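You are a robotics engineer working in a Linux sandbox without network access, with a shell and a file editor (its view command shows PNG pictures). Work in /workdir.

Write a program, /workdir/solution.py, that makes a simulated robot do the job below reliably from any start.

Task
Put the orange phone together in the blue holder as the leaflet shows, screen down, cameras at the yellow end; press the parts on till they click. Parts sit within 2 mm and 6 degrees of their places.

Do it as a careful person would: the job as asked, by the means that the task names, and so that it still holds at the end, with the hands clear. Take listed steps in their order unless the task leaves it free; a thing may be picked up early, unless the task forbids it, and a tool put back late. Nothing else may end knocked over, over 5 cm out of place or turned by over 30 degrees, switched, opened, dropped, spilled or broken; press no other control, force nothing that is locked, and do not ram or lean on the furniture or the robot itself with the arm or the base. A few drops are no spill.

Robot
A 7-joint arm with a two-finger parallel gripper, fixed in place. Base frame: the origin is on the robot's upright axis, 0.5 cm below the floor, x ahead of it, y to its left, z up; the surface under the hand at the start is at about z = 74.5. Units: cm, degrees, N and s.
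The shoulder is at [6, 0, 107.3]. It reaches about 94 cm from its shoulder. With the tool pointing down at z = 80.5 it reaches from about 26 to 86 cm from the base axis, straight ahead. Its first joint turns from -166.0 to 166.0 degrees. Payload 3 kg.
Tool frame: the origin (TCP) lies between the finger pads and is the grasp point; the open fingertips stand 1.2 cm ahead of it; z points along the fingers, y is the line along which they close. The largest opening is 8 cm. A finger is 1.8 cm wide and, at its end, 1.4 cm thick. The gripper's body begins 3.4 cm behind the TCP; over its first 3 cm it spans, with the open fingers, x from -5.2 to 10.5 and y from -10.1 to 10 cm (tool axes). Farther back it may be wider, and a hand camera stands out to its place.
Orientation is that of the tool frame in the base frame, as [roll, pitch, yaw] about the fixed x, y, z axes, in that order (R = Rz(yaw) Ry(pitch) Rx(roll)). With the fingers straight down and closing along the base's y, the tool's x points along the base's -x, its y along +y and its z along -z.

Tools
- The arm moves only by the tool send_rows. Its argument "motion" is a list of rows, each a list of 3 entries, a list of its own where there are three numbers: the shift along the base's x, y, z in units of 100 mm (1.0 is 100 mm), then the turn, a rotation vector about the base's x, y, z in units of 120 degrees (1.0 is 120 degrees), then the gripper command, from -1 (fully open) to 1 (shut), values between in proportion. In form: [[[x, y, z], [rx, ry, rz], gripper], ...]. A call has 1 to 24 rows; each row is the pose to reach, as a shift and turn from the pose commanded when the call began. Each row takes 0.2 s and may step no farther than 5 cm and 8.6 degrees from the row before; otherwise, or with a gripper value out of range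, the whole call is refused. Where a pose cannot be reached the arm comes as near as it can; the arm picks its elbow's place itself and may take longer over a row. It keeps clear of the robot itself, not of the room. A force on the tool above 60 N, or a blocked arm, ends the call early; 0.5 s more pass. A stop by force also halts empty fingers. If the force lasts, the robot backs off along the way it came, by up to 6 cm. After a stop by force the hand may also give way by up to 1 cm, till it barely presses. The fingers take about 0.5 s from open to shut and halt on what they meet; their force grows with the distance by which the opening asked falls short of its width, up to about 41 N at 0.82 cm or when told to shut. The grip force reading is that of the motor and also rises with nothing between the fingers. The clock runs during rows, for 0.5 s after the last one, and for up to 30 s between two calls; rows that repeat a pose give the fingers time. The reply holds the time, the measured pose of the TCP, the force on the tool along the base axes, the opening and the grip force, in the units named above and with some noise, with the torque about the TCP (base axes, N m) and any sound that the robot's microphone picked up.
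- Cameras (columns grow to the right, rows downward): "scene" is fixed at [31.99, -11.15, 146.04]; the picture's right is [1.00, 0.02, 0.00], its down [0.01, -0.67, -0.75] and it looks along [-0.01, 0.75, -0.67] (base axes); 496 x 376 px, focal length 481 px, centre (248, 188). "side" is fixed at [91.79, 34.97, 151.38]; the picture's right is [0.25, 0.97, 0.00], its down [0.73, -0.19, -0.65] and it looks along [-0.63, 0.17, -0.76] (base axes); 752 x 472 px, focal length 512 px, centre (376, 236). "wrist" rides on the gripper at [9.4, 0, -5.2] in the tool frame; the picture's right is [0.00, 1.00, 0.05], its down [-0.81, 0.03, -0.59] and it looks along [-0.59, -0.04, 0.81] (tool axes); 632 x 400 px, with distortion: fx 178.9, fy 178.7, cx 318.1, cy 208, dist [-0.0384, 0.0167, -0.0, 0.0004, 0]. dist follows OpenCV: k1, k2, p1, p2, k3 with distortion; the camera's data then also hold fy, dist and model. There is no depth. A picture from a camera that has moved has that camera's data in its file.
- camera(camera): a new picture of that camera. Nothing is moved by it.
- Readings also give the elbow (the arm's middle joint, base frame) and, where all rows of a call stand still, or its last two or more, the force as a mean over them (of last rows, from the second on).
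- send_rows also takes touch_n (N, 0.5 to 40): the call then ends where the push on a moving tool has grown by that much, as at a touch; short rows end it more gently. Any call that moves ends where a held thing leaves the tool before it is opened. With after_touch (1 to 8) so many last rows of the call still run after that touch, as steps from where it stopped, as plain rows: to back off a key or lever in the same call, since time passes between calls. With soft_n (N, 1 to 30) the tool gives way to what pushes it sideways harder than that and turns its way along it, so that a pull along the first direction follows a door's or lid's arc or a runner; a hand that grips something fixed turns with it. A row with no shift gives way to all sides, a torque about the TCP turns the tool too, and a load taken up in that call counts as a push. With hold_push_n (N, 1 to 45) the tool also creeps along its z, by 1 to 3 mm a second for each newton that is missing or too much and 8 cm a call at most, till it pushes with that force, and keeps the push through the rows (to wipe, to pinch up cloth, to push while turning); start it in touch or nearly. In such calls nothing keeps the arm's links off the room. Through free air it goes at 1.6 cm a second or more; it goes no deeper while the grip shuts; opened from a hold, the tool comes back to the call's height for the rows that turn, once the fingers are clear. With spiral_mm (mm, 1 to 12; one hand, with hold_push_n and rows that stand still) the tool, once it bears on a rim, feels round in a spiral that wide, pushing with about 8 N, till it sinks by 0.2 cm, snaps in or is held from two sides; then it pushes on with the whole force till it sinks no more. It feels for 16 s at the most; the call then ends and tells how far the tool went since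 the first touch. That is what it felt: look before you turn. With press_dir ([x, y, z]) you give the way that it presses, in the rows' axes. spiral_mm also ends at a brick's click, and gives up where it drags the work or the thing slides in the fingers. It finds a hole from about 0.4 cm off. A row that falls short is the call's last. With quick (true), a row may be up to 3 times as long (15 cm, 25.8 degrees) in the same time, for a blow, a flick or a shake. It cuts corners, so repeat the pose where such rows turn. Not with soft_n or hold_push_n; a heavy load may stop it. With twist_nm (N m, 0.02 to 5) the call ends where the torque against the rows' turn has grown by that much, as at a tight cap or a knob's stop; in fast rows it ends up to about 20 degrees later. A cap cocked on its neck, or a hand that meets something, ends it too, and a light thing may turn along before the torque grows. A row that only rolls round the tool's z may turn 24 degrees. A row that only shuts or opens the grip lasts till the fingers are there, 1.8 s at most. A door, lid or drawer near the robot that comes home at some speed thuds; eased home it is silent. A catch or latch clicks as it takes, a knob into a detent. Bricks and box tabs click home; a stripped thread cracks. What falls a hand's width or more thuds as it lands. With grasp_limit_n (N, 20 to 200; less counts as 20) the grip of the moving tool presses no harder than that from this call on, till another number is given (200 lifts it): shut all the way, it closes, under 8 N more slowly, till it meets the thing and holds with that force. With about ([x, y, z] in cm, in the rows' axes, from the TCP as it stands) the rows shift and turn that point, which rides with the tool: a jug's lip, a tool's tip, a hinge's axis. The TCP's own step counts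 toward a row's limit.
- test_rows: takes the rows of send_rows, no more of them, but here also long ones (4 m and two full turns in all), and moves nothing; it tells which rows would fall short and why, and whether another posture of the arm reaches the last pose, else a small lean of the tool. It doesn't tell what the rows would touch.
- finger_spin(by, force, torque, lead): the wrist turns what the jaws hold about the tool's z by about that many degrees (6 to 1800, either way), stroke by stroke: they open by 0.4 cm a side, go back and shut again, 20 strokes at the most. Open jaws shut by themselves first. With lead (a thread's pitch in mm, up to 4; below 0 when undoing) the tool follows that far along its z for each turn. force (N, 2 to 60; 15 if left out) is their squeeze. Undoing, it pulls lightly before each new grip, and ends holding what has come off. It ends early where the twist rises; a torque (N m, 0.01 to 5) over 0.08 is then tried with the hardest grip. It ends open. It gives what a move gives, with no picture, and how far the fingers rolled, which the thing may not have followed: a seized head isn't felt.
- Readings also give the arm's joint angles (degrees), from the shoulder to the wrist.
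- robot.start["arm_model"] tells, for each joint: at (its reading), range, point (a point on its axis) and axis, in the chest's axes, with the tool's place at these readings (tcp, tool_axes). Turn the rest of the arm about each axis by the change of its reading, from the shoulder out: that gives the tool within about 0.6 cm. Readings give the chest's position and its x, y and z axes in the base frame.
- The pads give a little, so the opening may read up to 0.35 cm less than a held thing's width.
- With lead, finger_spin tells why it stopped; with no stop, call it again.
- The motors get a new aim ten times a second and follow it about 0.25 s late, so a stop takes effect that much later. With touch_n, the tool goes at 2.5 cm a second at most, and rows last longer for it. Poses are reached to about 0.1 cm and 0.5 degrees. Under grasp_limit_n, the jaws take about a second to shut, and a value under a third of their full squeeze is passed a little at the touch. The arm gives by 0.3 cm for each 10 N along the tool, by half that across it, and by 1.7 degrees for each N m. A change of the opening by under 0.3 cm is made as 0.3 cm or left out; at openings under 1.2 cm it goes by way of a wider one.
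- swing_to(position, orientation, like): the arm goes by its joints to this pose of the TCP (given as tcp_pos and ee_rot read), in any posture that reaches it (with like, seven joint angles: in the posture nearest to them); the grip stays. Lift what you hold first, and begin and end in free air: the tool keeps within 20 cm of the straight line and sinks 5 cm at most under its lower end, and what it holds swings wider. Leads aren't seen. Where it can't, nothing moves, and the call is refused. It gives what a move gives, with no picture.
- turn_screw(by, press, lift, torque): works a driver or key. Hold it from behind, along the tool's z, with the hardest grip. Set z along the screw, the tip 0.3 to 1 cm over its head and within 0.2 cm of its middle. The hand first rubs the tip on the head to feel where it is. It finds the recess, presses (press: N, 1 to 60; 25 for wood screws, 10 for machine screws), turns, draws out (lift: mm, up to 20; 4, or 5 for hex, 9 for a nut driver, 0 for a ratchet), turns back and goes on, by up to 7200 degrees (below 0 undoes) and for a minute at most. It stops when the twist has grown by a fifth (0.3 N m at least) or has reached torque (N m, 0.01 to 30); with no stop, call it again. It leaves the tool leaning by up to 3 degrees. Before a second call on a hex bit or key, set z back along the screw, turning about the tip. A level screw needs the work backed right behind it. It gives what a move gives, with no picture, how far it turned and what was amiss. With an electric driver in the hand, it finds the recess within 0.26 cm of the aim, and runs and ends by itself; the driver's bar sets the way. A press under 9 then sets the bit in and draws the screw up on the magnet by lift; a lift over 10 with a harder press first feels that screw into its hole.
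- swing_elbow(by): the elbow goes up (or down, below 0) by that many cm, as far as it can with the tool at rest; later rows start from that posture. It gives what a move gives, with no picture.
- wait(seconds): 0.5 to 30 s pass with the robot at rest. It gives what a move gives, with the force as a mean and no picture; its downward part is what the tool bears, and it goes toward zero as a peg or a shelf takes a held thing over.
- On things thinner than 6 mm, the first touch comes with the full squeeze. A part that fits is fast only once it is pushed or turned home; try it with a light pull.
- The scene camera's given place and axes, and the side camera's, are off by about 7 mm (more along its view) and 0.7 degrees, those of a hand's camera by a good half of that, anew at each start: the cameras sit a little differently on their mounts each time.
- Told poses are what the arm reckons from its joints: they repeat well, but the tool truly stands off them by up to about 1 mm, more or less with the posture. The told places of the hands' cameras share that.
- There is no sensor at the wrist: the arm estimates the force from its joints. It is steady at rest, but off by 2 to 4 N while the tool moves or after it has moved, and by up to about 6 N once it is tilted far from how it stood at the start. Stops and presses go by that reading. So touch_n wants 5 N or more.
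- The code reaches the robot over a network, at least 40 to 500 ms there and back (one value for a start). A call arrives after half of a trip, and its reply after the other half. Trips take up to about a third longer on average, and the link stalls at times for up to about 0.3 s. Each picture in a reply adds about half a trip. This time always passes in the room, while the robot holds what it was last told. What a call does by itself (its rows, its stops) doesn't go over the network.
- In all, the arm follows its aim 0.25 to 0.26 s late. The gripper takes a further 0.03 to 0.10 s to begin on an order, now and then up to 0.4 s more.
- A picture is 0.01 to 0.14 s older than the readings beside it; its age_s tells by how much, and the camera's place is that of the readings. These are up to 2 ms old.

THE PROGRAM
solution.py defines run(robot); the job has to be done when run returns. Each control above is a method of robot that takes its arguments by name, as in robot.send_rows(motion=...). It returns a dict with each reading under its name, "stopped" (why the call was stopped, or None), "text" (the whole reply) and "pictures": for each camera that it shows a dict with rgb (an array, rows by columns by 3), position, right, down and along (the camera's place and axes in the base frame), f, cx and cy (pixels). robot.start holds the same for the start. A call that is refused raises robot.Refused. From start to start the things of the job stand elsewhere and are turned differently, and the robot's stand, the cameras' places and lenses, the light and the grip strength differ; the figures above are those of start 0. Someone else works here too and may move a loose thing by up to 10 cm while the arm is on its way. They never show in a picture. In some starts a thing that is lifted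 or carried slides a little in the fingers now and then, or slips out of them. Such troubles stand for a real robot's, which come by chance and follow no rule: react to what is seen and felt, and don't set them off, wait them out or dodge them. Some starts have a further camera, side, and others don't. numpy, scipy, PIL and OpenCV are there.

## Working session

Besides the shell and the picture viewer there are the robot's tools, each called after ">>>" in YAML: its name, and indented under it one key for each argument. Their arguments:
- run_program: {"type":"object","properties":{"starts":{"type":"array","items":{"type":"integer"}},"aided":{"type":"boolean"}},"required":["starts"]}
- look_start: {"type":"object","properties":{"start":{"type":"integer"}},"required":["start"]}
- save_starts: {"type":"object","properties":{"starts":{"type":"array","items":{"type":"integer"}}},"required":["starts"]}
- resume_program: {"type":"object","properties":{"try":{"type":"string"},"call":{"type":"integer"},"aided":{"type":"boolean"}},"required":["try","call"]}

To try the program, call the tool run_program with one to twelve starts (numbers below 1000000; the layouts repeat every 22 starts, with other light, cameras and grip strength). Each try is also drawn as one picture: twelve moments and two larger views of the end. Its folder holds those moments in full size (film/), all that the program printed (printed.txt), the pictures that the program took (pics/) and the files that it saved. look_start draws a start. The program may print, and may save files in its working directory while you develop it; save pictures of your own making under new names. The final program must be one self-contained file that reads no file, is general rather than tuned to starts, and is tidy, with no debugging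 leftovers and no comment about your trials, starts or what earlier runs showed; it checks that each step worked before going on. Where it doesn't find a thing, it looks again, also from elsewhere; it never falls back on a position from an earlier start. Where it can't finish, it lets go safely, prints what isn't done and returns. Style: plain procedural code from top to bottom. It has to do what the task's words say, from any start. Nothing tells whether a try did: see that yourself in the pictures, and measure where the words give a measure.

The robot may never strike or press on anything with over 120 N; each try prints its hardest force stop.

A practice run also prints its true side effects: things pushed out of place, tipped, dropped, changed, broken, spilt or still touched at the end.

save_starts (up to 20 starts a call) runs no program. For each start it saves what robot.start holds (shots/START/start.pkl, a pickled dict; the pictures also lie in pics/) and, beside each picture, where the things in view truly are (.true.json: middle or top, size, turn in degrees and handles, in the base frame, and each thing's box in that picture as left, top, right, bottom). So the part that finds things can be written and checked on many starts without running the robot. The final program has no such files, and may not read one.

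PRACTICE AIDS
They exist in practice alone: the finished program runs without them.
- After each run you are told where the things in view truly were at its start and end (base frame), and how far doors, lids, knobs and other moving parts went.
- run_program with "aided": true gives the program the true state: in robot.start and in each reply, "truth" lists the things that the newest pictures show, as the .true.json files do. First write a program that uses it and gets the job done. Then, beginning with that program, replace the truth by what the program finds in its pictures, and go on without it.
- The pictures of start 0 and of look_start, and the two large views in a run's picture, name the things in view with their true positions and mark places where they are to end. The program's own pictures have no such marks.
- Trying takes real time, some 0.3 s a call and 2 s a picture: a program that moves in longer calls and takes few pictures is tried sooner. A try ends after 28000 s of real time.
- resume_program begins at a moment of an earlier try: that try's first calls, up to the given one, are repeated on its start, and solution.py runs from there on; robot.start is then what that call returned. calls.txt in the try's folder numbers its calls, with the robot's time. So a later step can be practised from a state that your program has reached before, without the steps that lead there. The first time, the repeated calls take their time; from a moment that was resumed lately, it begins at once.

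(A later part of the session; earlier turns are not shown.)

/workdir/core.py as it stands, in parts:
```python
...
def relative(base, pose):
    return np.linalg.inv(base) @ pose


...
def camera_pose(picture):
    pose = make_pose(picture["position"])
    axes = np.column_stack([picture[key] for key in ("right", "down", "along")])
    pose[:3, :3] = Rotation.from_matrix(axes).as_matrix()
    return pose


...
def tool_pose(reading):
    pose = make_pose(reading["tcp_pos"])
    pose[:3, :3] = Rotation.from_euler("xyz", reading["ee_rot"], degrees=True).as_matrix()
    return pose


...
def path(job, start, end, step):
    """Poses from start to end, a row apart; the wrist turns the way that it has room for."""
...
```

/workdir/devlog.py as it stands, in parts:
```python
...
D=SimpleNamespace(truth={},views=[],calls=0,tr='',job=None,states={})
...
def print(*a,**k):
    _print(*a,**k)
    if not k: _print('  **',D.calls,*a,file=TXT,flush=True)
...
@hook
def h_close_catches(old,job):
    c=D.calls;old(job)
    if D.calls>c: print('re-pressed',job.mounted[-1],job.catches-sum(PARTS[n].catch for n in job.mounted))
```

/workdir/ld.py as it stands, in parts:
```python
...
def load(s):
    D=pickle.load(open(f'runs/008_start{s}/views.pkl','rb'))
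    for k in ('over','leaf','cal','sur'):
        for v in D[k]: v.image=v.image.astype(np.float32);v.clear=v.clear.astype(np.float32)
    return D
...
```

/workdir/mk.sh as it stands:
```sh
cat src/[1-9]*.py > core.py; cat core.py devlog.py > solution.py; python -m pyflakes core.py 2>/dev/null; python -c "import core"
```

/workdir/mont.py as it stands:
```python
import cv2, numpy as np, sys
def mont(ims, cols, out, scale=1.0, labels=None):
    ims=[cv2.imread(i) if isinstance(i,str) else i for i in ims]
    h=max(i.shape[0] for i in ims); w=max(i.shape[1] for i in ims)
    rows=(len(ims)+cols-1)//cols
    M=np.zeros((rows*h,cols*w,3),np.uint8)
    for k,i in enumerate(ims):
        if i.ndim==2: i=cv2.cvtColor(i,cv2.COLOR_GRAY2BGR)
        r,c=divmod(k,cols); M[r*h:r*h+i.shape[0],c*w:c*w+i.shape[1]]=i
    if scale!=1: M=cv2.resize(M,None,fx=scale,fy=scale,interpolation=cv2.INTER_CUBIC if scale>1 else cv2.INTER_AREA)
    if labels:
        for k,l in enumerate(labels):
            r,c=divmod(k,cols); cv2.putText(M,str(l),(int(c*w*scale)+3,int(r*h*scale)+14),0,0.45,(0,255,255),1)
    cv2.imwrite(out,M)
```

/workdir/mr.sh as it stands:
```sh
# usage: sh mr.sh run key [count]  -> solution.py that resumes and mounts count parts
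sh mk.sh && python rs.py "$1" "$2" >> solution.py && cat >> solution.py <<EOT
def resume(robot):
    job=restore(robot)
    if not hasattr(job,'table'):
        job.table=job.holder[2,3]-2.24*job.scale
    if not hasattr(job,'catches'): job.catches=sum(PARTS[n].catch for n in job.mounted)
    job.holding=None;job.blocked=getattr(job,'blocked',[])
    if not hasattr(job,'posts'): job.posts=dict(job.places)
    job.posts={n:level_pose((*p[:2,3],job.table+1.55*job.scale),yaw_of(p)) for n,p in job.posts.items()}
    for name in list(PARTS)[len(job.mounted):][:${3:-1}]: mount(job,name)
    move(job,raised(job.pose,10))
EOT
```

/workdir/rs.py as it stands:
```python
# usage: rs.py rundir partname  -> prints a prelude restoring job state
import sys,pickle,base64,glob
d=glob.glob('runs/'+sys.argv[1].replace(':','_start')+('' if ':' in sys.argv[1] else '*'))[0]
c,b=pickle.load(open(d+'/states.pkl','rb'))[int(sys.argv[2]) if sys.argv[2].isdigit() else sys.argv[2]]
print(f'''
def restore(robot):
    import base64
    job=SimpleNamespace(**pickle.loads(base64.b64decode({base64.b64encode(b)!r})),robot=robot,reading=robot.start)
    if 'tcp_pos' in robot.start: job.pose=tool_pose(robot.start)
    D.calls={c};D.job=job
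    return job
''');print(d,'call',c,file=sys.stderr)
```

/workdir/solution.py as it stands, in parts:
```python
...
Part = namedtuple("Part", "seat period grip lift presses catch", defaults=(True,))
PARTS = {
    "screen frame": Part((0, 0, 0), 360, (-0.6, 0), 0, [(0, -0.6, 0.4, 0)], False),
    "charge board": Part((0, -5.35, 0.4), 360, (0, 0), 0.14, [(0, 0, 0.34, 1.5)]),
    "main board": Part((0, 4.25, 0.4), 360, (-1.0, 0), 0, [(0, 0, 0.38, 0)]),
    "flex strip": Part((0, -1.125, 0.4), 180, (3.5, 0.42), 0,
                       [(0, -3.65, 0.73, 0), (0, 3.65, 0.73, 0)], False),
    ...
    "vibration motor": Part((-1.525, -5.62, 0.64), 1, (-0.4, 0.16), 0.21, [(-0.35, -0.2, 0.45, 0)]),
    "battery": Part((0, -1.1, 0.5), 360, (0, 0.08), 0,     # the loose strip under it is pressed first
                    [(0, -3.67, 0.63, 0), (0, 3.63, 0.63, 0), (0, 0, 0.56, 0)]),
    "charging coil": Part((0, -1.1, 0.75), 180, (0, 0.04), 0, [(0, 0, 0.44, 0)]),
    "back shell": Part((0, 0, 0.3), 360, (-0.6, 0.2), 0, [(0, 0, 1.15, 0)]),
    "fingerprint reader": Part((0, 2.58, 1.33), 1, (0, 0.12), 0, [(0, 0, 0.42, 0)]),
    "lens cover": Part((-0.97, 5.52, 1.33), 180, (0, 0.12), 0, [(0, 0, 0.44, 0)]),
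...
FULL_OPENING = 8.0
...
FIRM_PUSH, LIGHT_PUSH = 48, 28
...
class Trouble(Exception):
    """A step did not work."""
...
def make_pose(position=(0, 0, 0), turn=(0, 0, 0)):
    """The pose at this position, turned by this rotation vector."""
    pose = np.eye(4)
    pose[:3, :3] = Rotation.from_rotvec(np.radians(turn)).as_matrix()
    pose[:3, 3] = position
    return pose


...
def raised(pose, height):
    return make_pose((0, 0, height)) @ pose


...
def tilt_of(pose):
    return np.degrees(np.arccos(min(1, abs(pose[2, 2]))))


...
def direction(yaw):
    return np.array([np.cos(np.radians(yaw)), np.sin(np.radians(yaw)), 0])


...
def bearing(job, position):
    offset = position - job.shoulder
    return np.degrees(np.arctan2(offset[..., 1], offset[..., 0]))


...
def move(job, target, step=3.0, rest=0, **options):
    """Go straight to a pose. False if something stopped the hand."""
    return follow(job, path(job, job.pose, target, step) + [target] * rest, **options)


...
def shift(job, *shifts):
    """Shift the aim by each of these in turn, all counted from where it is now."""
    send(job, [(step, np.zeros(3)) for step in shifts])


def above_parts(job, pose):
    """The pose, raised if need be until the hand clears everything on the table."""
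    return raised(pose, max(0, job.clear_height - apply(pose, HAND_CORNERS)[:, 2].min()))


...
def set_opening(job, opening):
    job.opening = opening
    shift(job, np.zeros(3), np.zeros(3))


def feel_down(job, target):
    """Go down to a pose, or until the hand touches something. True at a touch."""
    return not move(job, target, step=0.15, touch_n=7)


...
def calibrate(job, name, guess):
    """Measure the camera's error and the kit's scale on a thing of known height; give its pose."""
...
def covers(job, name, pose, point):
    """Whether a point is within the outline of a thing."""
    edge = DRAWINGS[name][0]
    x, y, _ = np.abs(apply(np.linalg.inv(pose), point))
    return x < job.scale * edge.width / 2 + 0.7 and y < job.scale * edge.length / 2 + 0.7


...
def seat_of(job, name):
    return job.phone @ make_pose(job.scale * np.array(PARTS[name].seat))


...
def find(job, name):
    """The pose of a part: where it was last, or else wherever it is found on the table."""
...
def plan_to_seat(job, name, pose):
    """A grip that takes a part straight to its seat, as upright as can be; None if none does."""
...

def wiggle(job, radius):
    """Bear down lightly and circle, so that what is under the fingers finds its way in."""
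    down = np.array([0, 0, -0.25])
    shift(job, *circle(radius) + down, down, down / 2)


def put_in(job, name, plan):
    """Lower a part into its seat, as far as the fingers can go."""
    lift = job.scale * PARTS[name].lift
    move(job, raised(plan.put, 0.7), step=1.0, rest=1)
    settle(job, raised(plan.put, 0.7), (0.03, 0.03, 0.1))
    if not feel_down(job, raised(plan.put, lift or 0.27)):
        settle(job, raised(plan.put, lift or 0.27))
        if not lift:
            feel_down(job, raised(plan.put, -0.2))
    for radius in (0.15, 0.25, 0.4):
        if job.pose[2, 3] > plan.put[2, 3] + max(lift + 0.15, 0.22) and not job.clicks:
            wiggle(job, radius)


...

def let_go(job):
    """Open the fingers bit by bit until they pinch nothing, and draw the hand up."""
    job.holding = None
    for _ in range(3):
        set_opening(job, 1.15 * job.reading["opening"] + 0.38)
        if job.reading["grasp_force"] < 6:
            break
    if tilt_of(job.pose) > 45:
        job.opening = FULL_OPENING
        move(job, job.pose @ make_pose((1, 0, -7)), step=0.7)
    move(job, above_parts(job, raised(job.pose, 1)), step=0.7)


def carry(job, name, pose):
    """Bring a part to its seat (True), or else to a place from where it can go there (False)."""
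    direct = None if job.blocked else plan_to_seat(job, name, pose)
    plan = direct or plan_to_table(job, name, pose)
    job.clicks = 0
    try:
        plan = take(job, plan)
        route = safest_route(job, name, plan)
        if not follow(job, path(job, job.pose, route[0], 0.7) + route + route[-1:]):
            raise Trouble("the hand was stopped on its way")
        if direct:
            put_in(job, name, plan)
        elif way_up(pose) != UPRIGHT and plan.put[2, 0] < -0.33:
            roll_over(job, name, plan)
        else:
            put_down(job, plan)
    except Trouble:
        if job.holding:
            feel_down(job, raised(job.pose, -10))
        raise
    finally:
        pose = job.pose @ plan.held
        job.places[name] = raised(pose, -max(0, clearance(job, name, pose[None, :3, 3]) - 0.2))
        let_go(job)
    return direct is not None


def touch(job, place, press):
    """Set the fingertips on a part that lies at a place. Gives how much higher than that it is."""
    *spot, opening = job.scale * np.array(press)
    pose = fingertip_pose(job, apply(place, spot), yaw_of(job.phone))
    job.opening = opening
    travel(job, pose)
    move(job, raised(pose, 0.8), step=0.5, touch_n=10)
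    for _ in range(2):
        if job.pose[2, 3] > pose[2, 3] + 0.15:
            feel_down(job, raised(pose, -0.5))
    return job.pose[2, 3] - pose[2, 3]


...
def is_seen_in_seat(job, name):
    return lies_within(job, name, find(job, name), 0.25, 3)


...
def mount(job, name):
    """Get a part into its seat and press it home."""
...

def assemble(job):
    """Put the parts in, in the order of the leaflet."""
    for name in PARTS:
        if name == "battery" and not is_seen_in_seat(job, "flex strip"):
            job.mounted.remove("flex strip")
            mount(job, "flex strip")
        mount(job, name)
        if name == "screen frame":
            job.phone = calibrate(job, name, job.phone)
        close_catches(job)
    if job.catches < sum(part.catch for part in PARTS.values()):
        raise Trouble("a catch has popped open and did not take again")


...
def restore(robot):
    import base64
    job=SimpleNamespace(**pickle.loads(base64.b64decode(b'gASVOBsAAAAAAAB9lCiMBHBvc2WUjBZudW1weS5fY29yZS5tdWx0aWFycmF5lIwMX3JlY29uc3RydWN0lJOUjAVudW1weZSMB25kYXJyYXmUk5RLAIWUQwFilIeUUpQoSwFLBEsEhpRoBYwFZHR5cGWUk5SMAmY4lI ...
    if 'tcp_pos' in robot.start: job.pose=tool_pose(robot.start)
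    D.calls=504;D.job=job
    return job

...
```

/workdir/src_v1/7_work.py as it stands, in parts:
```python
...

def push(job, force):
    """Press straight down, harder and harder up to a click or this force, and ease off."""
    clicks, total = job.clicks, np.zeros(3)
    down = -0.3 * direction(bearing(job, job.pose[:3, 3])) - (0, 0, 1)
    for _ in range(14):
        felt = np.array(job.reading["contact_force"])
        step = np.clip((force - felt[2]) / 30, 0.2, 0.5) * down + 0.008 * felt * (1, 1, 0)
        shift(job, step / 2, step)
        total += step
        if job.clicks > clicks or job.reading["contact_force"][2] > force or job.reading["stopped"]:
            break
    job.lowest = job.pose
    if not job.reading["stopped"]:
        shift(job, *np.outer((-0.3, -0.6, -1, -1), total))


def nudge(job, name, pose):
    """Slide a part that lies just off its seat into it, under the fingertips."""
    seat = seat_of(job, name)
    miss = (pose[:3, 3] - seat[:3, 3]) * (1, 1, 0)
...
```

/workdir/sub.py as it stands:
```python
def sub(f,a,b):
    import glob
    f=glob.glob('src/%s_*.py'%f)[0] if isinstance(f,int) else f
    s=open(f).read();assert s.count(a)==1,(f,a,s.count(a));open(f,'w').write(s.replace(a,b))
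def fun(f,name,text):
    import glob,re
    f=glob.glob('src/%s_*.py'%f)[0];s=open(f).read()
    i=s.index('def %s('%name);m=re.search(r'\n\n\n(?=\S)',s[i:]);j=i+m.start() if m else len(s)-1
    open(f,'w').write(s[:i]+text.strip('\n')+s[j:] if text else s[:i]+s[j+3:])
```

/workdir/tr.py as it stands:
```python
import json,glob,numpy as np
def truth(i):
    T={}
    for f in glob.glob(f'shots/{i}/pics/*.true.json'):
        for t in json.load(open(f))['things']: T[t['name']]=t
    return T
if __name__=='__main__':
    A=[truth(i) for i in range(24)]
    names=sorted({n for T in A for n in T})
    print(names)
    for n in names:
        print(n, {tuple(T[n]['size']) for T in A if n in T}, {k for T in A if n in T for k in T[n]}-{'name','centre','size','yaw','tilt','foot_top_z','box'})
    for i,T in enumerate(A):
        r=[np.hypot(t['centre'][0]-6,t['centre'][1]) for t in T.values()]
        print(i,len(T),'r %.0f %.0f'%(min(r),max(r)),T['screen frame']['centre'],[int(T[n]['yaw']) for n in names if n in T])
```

View /workdir/v/a.png

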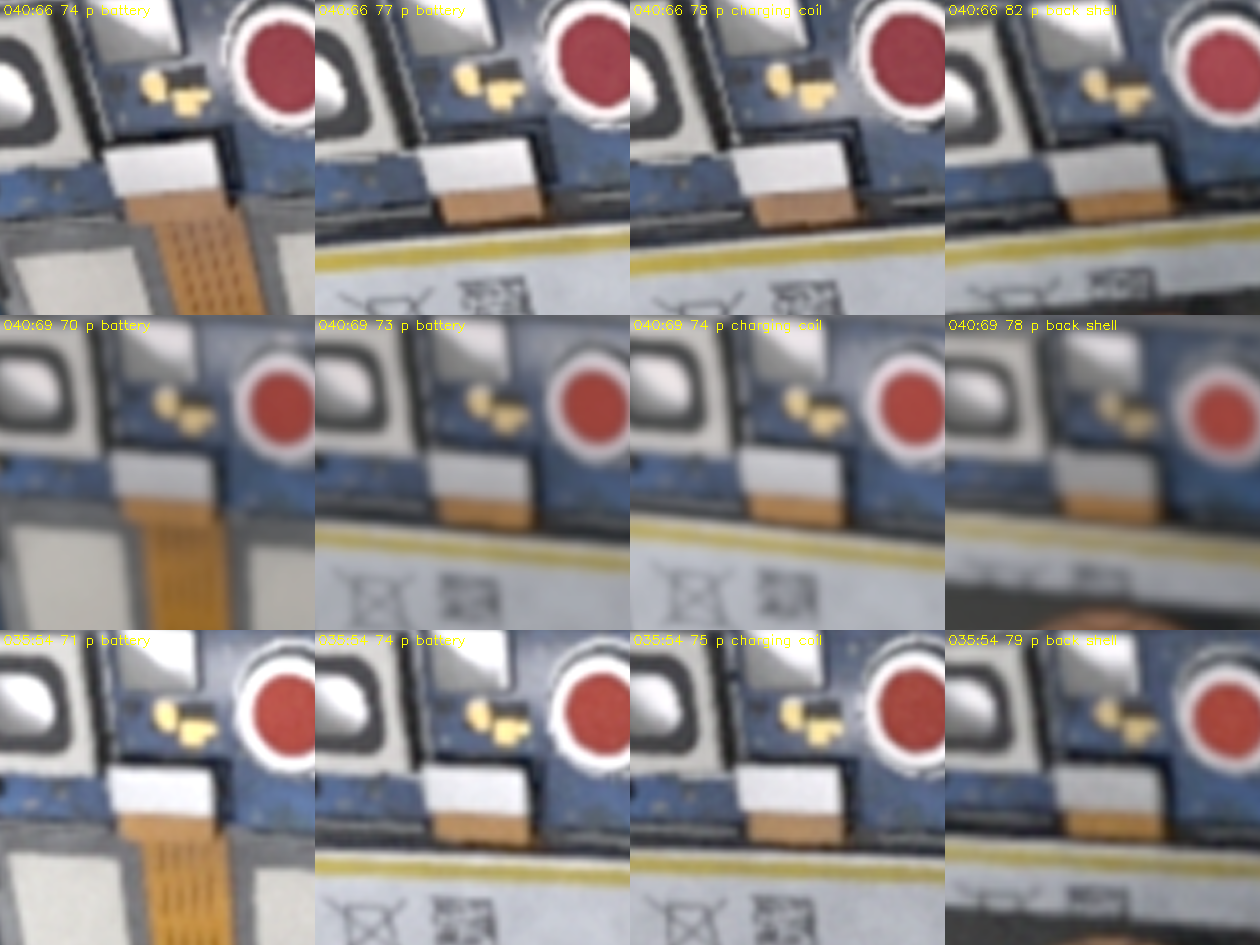

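```bash
cd /workdir && python - <<'EOF'
from sub import *
fun(7,'push','''
def push(job, force):
    """Press down harder and harder, to just past a click or to this force, and ease off.

    Gives how far the fingertips sank.
    """
    clicks, height, total = job.clicks, job.pose[2, 3], np.zeros(3)
    for _ in range(14):
        felt, clicked = np.array(job.reading["contact_force"]), job.clicks > clicks
        step = np.clip((force - felt[2]) / 30, 0.2, 0.5) * downward(job) + 0.008 * felt * (1, 1, 0)
        shift(job, step / 2, step)
        total += step
        if clicked or job.reading["contact_force"][2] > force or job.reading["stopped"]:
            break
    sunk = height - job.pose[2, 3]
    if not job.reading["stopped"]:
        shift(job, *np.outer((-0.3, -0.6, -1, -1), total))
    return sunk
''')
fun(7,'wiggle','''
def wiggle(job, radius):
    """Bear down lightly and circle, so that what is under the fingers finds its way in."""
    down = np.array([0, 0, -0.25])
    shift(job, *(down + radius * direction(angle) for angle in range(0, 541, 30)), down, down / 2)
''')
fun(3,'circle','')
sub(5,'''def feel_down(job, target):''','''def downward(job):
    """The way to aim for a straight push down, as the loaded arm gives way outward."""
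    return -0.3 * direction(bearing(job, job.pose[:3, 3])) - (0, 0, 1)


def feel_down(job, target):''')
sub(7,'feel_down(job, raised(plan.put, -0.2))','feel_down(job, make_pose(0.2 * downward(job)) @ plan.put)')
fun(7,'let_go','''
def let_go(job):
    """Ease the grip, open the fingers bit by bit until they pinch nothing, and draw the hand up."""
    job.holding, width = None, job.reading["opening"]
    for slack in (-0.3, 0.1):
        set_opening(job, max(width + slack, 0))
    for _ in range(3):
        set_opening(job, 1.15 * width + 0.38)
        width = job.reading["opening"]
        if job.reading["grasp_force"] < 6:
            break
    if tilt_of(job.pose) > 45:
        job.opening = FULL_OPENING
        move(job, job.pose @ make_pose((1, 0, -7)), step=0.7)
    move(job, above_parts(job, raised(job.pose, 1)), step=0.7)
''')
sub(7,'''def carry(job, name, pose):
    """Bring a part to its seat (True), or else to a place from where it can go there (False)."""
    direct = None if job.blocked else plan_to_seat(job, name, pose)''','''def carry(job, name, pose, aside=False):
    """Bring a part to its seat (True), or else to a place from where it can go there (False)."""
    direct = None if aside or job.blocked else plan_to_seat(job, name, pose)''')
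fun(7,'close_catches','''
def open_catches(job):
    return sum(PARTS[name].catch for name in job.mounted) - job.catches


def close_catches(job):
    """Where a catch has popped open, press the parts again, the latest first, until all hold.

    Gives the part that clicks each time and yet doesn't hold, if there is one.
    """
    for name in [name for name in job.mounted[::-1] if PARTS[name].catch]:
        clicks = []
        while open_catches(job) > 0 and all(clicks):
            if len(clicks) == 3:
                return name
            touch(job, seat_of(job, name), PARTS[name].presses[-1])
            push(job, FIRM_PUSH)
            move(job, above_parts(job, job.pose), step=0.7)
            clicks.append(job.clicks)
            job.clicks = 0
    return None
''')
fun(7,'assemble','''
def mount_battery(job):
    """Put the battery in over the loose strip. If the strip holds it up, it comes out again."""
    for attempt in range(4):
        if attempt:
            job.mounted.remove("battery")
            set_aside(job, "battery")
        if attempt or not is_seen_in_seat(job, "flex strip"):
            job.mounted.remove("flex strip")
            mount(job, "flex strip")
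        mount(job, "battery")
        if close_catches(job) != "battery":
            return
    raise Trouble("the battery does not stay in")


def assemble(job):
    """Put the parts in, in the order of the leaflet."""
    for name in PARTS:
        if name == "battery":
            mount_battery(job)
        else:
            mount(job, name)
            close_catches(job)
        if name == "screen frame":
            job.phone = calibrate(job, name, job.phone)
    if open_catches(job) > 0:
        raise Trouble("a catch has popped open and did not take again")
''')
sub(7,'''def touch(job, place, press):''','''def set_aside(job, name):
    """Take a part out of its seat and lay it on the table."""
    for _ in range(4):
        job.places[name] = pose = find(job, name)
        if not covers(job, "holder", job.holder, pose[:3, 3]):
            return
        try:
            carry(job, name, pose, aside=True)
        except Trouble as trouble:
            print(f"{name}: {trouble}")
    raise Trouble(f"the {name} could not be taken out again")


def touch(job, place, press):''')
sub(2,'''    "battery": Part((0, -1.1, 0.5), 360, (0, 0.08), 0,     # the loose strip under it is pressed first
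                    [(0, -3.67, 0.63, 0), (0, 3.63, 0.63, 0), (0, 0, 0.56, 0)]),
    "charging coil": Part((0, -1.1, 0.75)''','''    "battery": Part((0, -1.125, 0.5), 360, (0, 0.08), 0,        # the strip's plugs come first
                    [(0, -3.65, 0.63, 0), (0, 3.65, 0.63, 0), (0, 0, 0.56, 0)]),
    "charging coil": Part((0, -1.125, 0.75)''')
sub(2,'(0, 2.58, 1.33)','(0, 2.53, 1.33)')
sub('devlog.py',"c=D.calls;old(job)\n    if D.calls>c: print('re-pressed',job.mounted[-1],job.catches-sum(PARTS[n].catch for n in job.mounted))","c=D.calls;r=old(job)\n    if D.calls>c: print('re-pressed',job.mounted[-1],open_catches(job),r)\n    return r")
EOF
sh mr.sh 040:66 878 && cat >> solution.py <<'EOT'
def resume(robot):
    job=restore(robot);job.holding=None
    job.mounted=list(PARTS)[:12];job.catches=9;job.clicks=0
    for i in range(3):
        if close_catches(job)!='battery': break
        job.mounted.remove("battery")
        set_aside(job, "battery")
        job.mounted.remove("flex strip")
        mount(job, "flex strip")
        mount(job, "battery")
    move(job,raised(job.pose,10))
    print(job.catches)
EOT
```

```text
runs/040_start66 call 878
```

>>> resume_program:
  try: "040_start66"
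  call: 724

```text
start 66: the program ran to its end; ended at 1239 s after 154 calls; force stops 0; side effects: none; picture: runs/049_start66/film.png
truly, at the start (base frame, cm): screen frame middle [27.0, 75.8, 76.6], turned 157.0 degrees; orange flex strip middle [51.1, 50.2, 76.4], turned -69.0 degrees; green main board middle [53.8, 58.1, 76.2], turned 125.0 degrees; blue charge board middle [44.6, 54.4, 76.4], turned 123.0 degrees; black earpiece middle [58.2, 47.9, 76.3], turned -71.0 degrees; silver memory module middle [48.0, 43.3, 76.2], turned 104.0 degrees; copper heat spreader middle [62.0, 37.6, 76.2], turned 129.0 degrees; large black camera middle [55.1, 40.1, 76.4], turned -81.0 degrees; small gold camera middle [52.8, 45.0, 76.4], turned 104.0 degrees; round vibration motor middle [56.9, 35.4, 76.3], turned -69.0 degrees; white loudspeaker middle [60.6, 42.1, 76.3], turned -63.0 degrees; yellow-edged battery middle [16.3, 82.6, 76.5], turned 158.0 degrees; charging coil middle [13.9, 73.4, 76.4], turned -13.0 degrees; orange back shell middle [5.0, 79.5, 76.6], turned 176.0 degrees; lens cover middle [49.6, 37.8, 76.3], turned 98.0 degrees; round fingerprint reader middle [51.5, 33.2, 76.3], turned -69.0 degrees
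truly, at the end (base frame, cm): screen frame middle [36.1, 66.1, 77.3], turned -37.0 degrees; orange flex strip middle [35.4, 65.1, 77.6], turned -37.0 degrees; green main board middle [38.8, 69.7, 77.4], turned -37.0 degrees; blue charge board middle [32.7, 61.5, 77.5], turned -37.0 degrees; black earpiece middle [41.0, 69.7, 77.8], turned -36.0 degrees; silver memory module middle [39.7, 68.4, 77.7], turned 145.0 degrees; copper heat spreader middle [37.6, 70.0, 77.7], turned 144.0 degrees; large black camera middle [38.1, 71.8, 77.8], turned -36.0 degrees; small gold camera middle [39.5, 70.8, 77.8], turned 143.0 degrees; round vibration motor middle [31.3, 62.3, 77.7], turned -54.0 degrees; white loudspeaker middle [33.9, 60.3, 77.8], turned -37.0 degrees; yellow-edged battery middle [35.4, 65.1, 77.6], turned -37.0 degrees; charging coil middle [13.9, 73.4, 76.4], turned -13.0 degrees; orange back shell middle [5.0, 79.5, 76.6], turned 176.0 degrees; lens cover middle [49.6, 37.8, 76.3], turned 98.0 degrees; round fingerprint reader middle [51.5, 33.2, 76.3], turned -69.0 degrees
re-pressed battery 1 battery
10
```

```bash
cd /workdir && cat > t33.py <<'EOF'
from ld import *
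import glob,os
for d in sorted(glob.glob('shots/*'),key=lambda d:int(d[6:])):
    n=int(d[6:])
    if n<int(sys.argv[1]) or not os.path.exists(d+'/start.pkl'): continue
    s=pickle.load(open(d+'/start.pkl','rb'));w=s['pictures']['wrist'];im=w['rgb']
    cam=relative(tool_pose(s),camera_pose(w))
    g=np.float32(im).mean(-1);noise=np.median(np.abs(g-cv2.GaussianBlur(g,(0,0),1)))
    print(n,n%22,'f%.0f'%w['f'],im.shape[:2],np.round(w.get('dist',[0,0])[:2],3),cam[:3,3].round(1),cam[:3,2].round(2),im.mean((0,1)).round(),'n%.2f'%noise,len(s['pictures']))
EOF
sed -i '1i import sys' t33.py; python t33.py 1000
```

```text
1000 10 f200 (400, 632) [-0.084  0.027] [ 9.1  0.2 -4.8] [-0.49  0.04  0.87] [ 91. 118. 106.] n0.64 3
1001 11 f147 (400, 632) [-0.045  0.007] [ 8.7  0.  -4.8] [-0.54  0.02  0.84] [81. 99. 99.] n0.51 3
1002 12 f180 (400, 632) [-0.072  0.019] [ 8.7 -0.6 -4.9] [-0.56  0.03  0.83] [73. 91. 85.] n0.47 3
1003 13 f270 (400, 632) [-0.04  -0.008] [ 9.2 -0.2 -5.2] [-0.57  0.04  0.82] [102. 134. 135.] n1.24 3
1004 14 f210 (400, 632) [-0.099  0.037] [ 9.7 -0.5 -5.2] [-0.57  0.07  0.82] [71. 82. 77.] n0.42 3
1005 15 f149 (400, 632) [-0.054  0.009] [ 8.8  0.2 -4.9] [-0.55  0.    0.84] [73. 91. 96.] n0.86 3
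1006 16 f205 (400, 632) [-0.109  0.034] [ 9.5 -0.5 -5.2] [-0.6   0.06  0.8 ] [ 91. 108. 102.] n0.60 3
1007 17 f177 (400, 632) [-0.084  0.008] [ 8.8  0.2 -4.6] [-0.63 -0.01  0.78] [ 89. 100.  94.] n0.54 3
1008 18 f225 (400, 632) [-0.037  0.034] [ 8.8  0.3 -5.1] [-0.49 -0.04  0.87] [101. 107. 110.] n0.54 3
1009 19 f165 (400, 632) [-0.054  0.013] [ 9.3  0.4 -4.9] [-0.59  0.01  0.8 ] [77. 97. 96.] n0.95 3
1010 20 f298 (400, 632) [-0.05  -0.012] [ 9.3  0.2 -4.7] [-0.62  0.    0.78] [75. 92. 92.] n0.63 3
1011 21 f179 (400, 632) [-0.08   0.018] [ 8.5 -0.2 -4.6] [-0.6  -0.04  0.8 ] [ 92. 103.  88.] n0.56 3
1012 0 f220 (400, 632) [-0.102  0.041] [ 8.8  0.6 -5.2] [-0.56 -0.02  0.82] [63. 80. 74.] n0.52 3
1013 1 f176 (400, 632) [-0.066  0.015] [ 9.3 -0.5 -5. ] [-0.63 -0.05  0.78] [ 86. 132. 130.] n0.49 3
1014 2 f135 (400, 632) [-0.037  0.006] [ 9.5  0.1 -5.1] [-0.63 -0.01  0.78] [ 90. 104. 104.] n0.47 3
1015 3 f167 (400, 632) [-0.098  0.009] [ 9.1 -0.1 -4.7] [-0.63  0.07  0.77] [105. 117.  99.] n0.63 3
1016 4 f134 (400, 632) [-0.045  0.006] [ 9.   0.2 -4.7] [-0.59  0.05  0.81] [83. 94. 94.] n0.58 3
1017 5 f210 (400, 632) [-0.086  0.036] [ 8.7 -0.1 -5.1] [-0.54  0.06  0.84] [ 80. 127. 128.] n0.65 3
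1018 6 f169 (400, 632) [-0.096  0.013] [ 9.2 -0.1 -4.7] [-0.62 -0.07  0.78] [76. 89. 89.] n0.85 3
1019 7 f192 (400, 632) [-0.051  0.022] [ 9.3 -0.  -4.9] [-0.62  0.07  0.78] [76. 97. 97.] n0.88 3
```

>>> save_starts:
  starts: [1020,1021,1022,1023,1024,1025,1026,1027,1028,1029,1030,1031,1032,1033,1034,1035,1036,1037,1038,1039]

```text
shots/1020: start.pkl, pics/000_scene.true.json, pics/000_wrist.true.json, pics/000_side.true.json
shots/1021: start.pkl, pics/000_scene.true.json, pics/000_wrist.true.json, pics/000_side.true.json
shots/1022: start.pkl, pics/000_scene.true.json, pics/000_wrist.true.json, pics/000_side.true.json
shots/1023: start.pkl, pics/000_scene.true.json, pics/000_wrist.true.json, pics/000_side.true.json
shots/1024: start.pkl, pics/000_scene.true.json, pics/000_wrist.true.json, pics/000_side.true.json
shots/1025: start.pkl, pics/000_scene.true.json, pics/000_wrist.true.json, pics/000_side.true.json
shots/1026: start.pkl, pics/000_scene.true.json, pics/000_wrist.true.json, pics/000_side.true.json
shots/1027: start.pkl, pics/000_scene.true.json, pics/000_wrist.true.json, pics/000_side.true.json
shots/1028: start.pkl, pics/000_scene.true.json, pics/000_wrist.true.json, pics/000_side.true.json
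shots/1029: start.pkl, pics/000_scene.true.json, pics/000_wrist.true.json, pics/000_side.true.json
shots/1030: start.pkl, pics/000_scene.true.json, pics/000_wrist.true.json, pics/000_side.true.json
shots/1031: start.pkl, pics/000_scene.true.json, pics/000_wrist.true.json, pics/000_side.true.json
shots/1032: start.pkl, pics/000_scene.true.json, pics/000_wrist.true.json, pics/000_side.true.json
shots/1033: start.pkl, pics/000_scene.true.json, pics/000_wrist.true.json, pics/000_side.true.json
shots/1034: start.pkl, pics/000_scene.true.json, pics/000_wrist.true.json, pics/000_side.true.json
shots/1035: start.pkl, pics/000_scene.true.json, pics/000_wrist.true.json, pics/000_side.true.json
shots/1036: start.pkl, pics/000_scene.true.json, pics/000_wrist.true.json, pics/000_side.true.json
shots/1037: start.pkl, pics/000_scene.true.json, pics/000_wrist.true.json, pics/000_side.true.json
shots/1038: start.pkl, pics/000_scene.true.json, pics/000_wrist.true.json, pics/000_side.true.json
shots/1039: start.pkl, pics/000_scene.true.json, pics/000_wrist.true.json, pics/000_side.true.json
```

```bash
cd /workdir && python t33.py 1020; sh mk.sh; cat sm.py
```

```text
1020 8 f169 (400, 632) [-0.077  0.016] [ 9.3 -0.3 -5.1] [-0.52  0.06  0.85] [88. 99. 91.] n0.68 3
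1021 9 f294 (400, 632) [-0.094  0.003] [ 8.9 -0.4 -5.1] [-0.6  -0.03  0.8 ] [74. 88. 76.] n1.00 3
1022 10 f189 (400, 632) [-0.104  0.026] [ 9.1  0.6 -5.3] [-0.6  -0.03  0.8 ] [83. 90. 96.] n1.07 3
1023 11 f217 (400, 632) [-0.075  0.036] [ 9.4  0.  -5.1] [-0.56 -0.03  0.83] [ 82. 122. 115.] n0.93 3
1024 12 f178 (400, 632) [-0.09   0.018] [ 9.2 -0.5 -5. ] [-0.57 -0.02  0.82] [79. 87. 82.] n0.53 3
1025 13 f222 (400, 632) [-0.054  0.001] [ 9.6  0.1 -5.2] [-0.51 -0.02  0.86] [ 85. 118. 116.] n0.97 3
1026 14 f217 (400, 632) [-0.081  0.039] [ 9.3  0.3 -4.8] [-0.55  0.01  0.84] [73. 85. 83.] n1.16 3
1027 15 f164 (400, 632) [-0.07   0.014] [ 8.3  0.1 -4.6] [-0.53  0.04  0.85] [80. 90. 84.] n0.53 3
1028 16 f167 (400, 632) [-0.046  0.014] [ 9.4  0.5 -4.9] [-0.63 -0.    0.78] [88. 97. 86.] n0.80 3
1029 17 f196 (400, 632) [-0.04  0.  ] [ 9.2  0.2 -5. ] [-0.51 -0.03  0.86] [81. 97. 86.] n0.57 3
1030 18 f192 (400, 632) [-0.066  0.025] [ 8.4  0.3 -4.6] [-0.62  0.06  0.78] [105. 109. 104.] n1.10 3
1031 19 f164 (400, 632) [-0.044  0.012] [ 9.2 -0.1 -5.2] [-0.59 -0.01  0.81] [100. 102.  96.] n0.59 3
1032 20 f200 (400, 632) [-0.113  0.028] [ 8.5  0.6 -4.8] [-0.49  0.04  0.87] [ 91. 109.  91.] n1.08 3
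1033 21 f206 (400, 632) [-0.106  0.036] [ 9.2 -0.4 -5.2] [-0.55 -0.01  0.84] [82. 97. 93.] n1.07 3
1034 0 f182 (400, 632) [-0.087  0.02 ] [ 9.1 -0.4 -5. ] [-0.49 -0.06  0.87] [ 96. 115.  98.] n1.51 3
1035 1 f154 (400, 632) [-0.06   0.011] [ 9.3  0.4 -4.9] [-0.61 -0.04  0.79] [119. 125. 121.] n0.97 3
1036 2 f222 (400, 632) [-0.106  0.04 ] [ 9.1 -0.5 -4.7] [-0.58 -0.06  0.81] [90. 98. 90.] n0.63 3
1037 3 f156 (400, 632) [-0.036  0.004] [ 8.7 -0.1 -4.8] [-0.57  0.05  0.82] [82. 97. 80.] n1.35 3
1038 4 f174 (400, 632) [-0.092  0.01 ] [ 8.9  0.4 -5.2] [-0.58 -0.    0.81] [ 95. 112. 114.] n0.53 3
1039 5 f138 (400, 632) [-0.048  0.007] [ 8.8  0.  -4.6] [-0.58  0.01  0.81] [115. 119. 100.] n1.01 3
import sys,glob,re
for d in sorted(glob.glob('runs/%s_*'%sys.argv[1]),key=lambda d:int(d.split('start')[1])):
    t=open(d+'/log.txt').read();p=open(d+'/printed.txt').read().strip().replace('; trying again','').split('\n')
    o=[]
    for l in p:
        if o and o[-1][0]==l: o[-1][1]+=1
        else: o.append([l,1])
    print(d[9:],'L%d'%(int(d.split('start')[1])%22),len(re.findall('^==',t,re.M)),re.findall(r's=([\d.]+)',t),' | '.join(l[:110]+(' x%d'%n if n>1 else '') for l,n in o)[:700])
```

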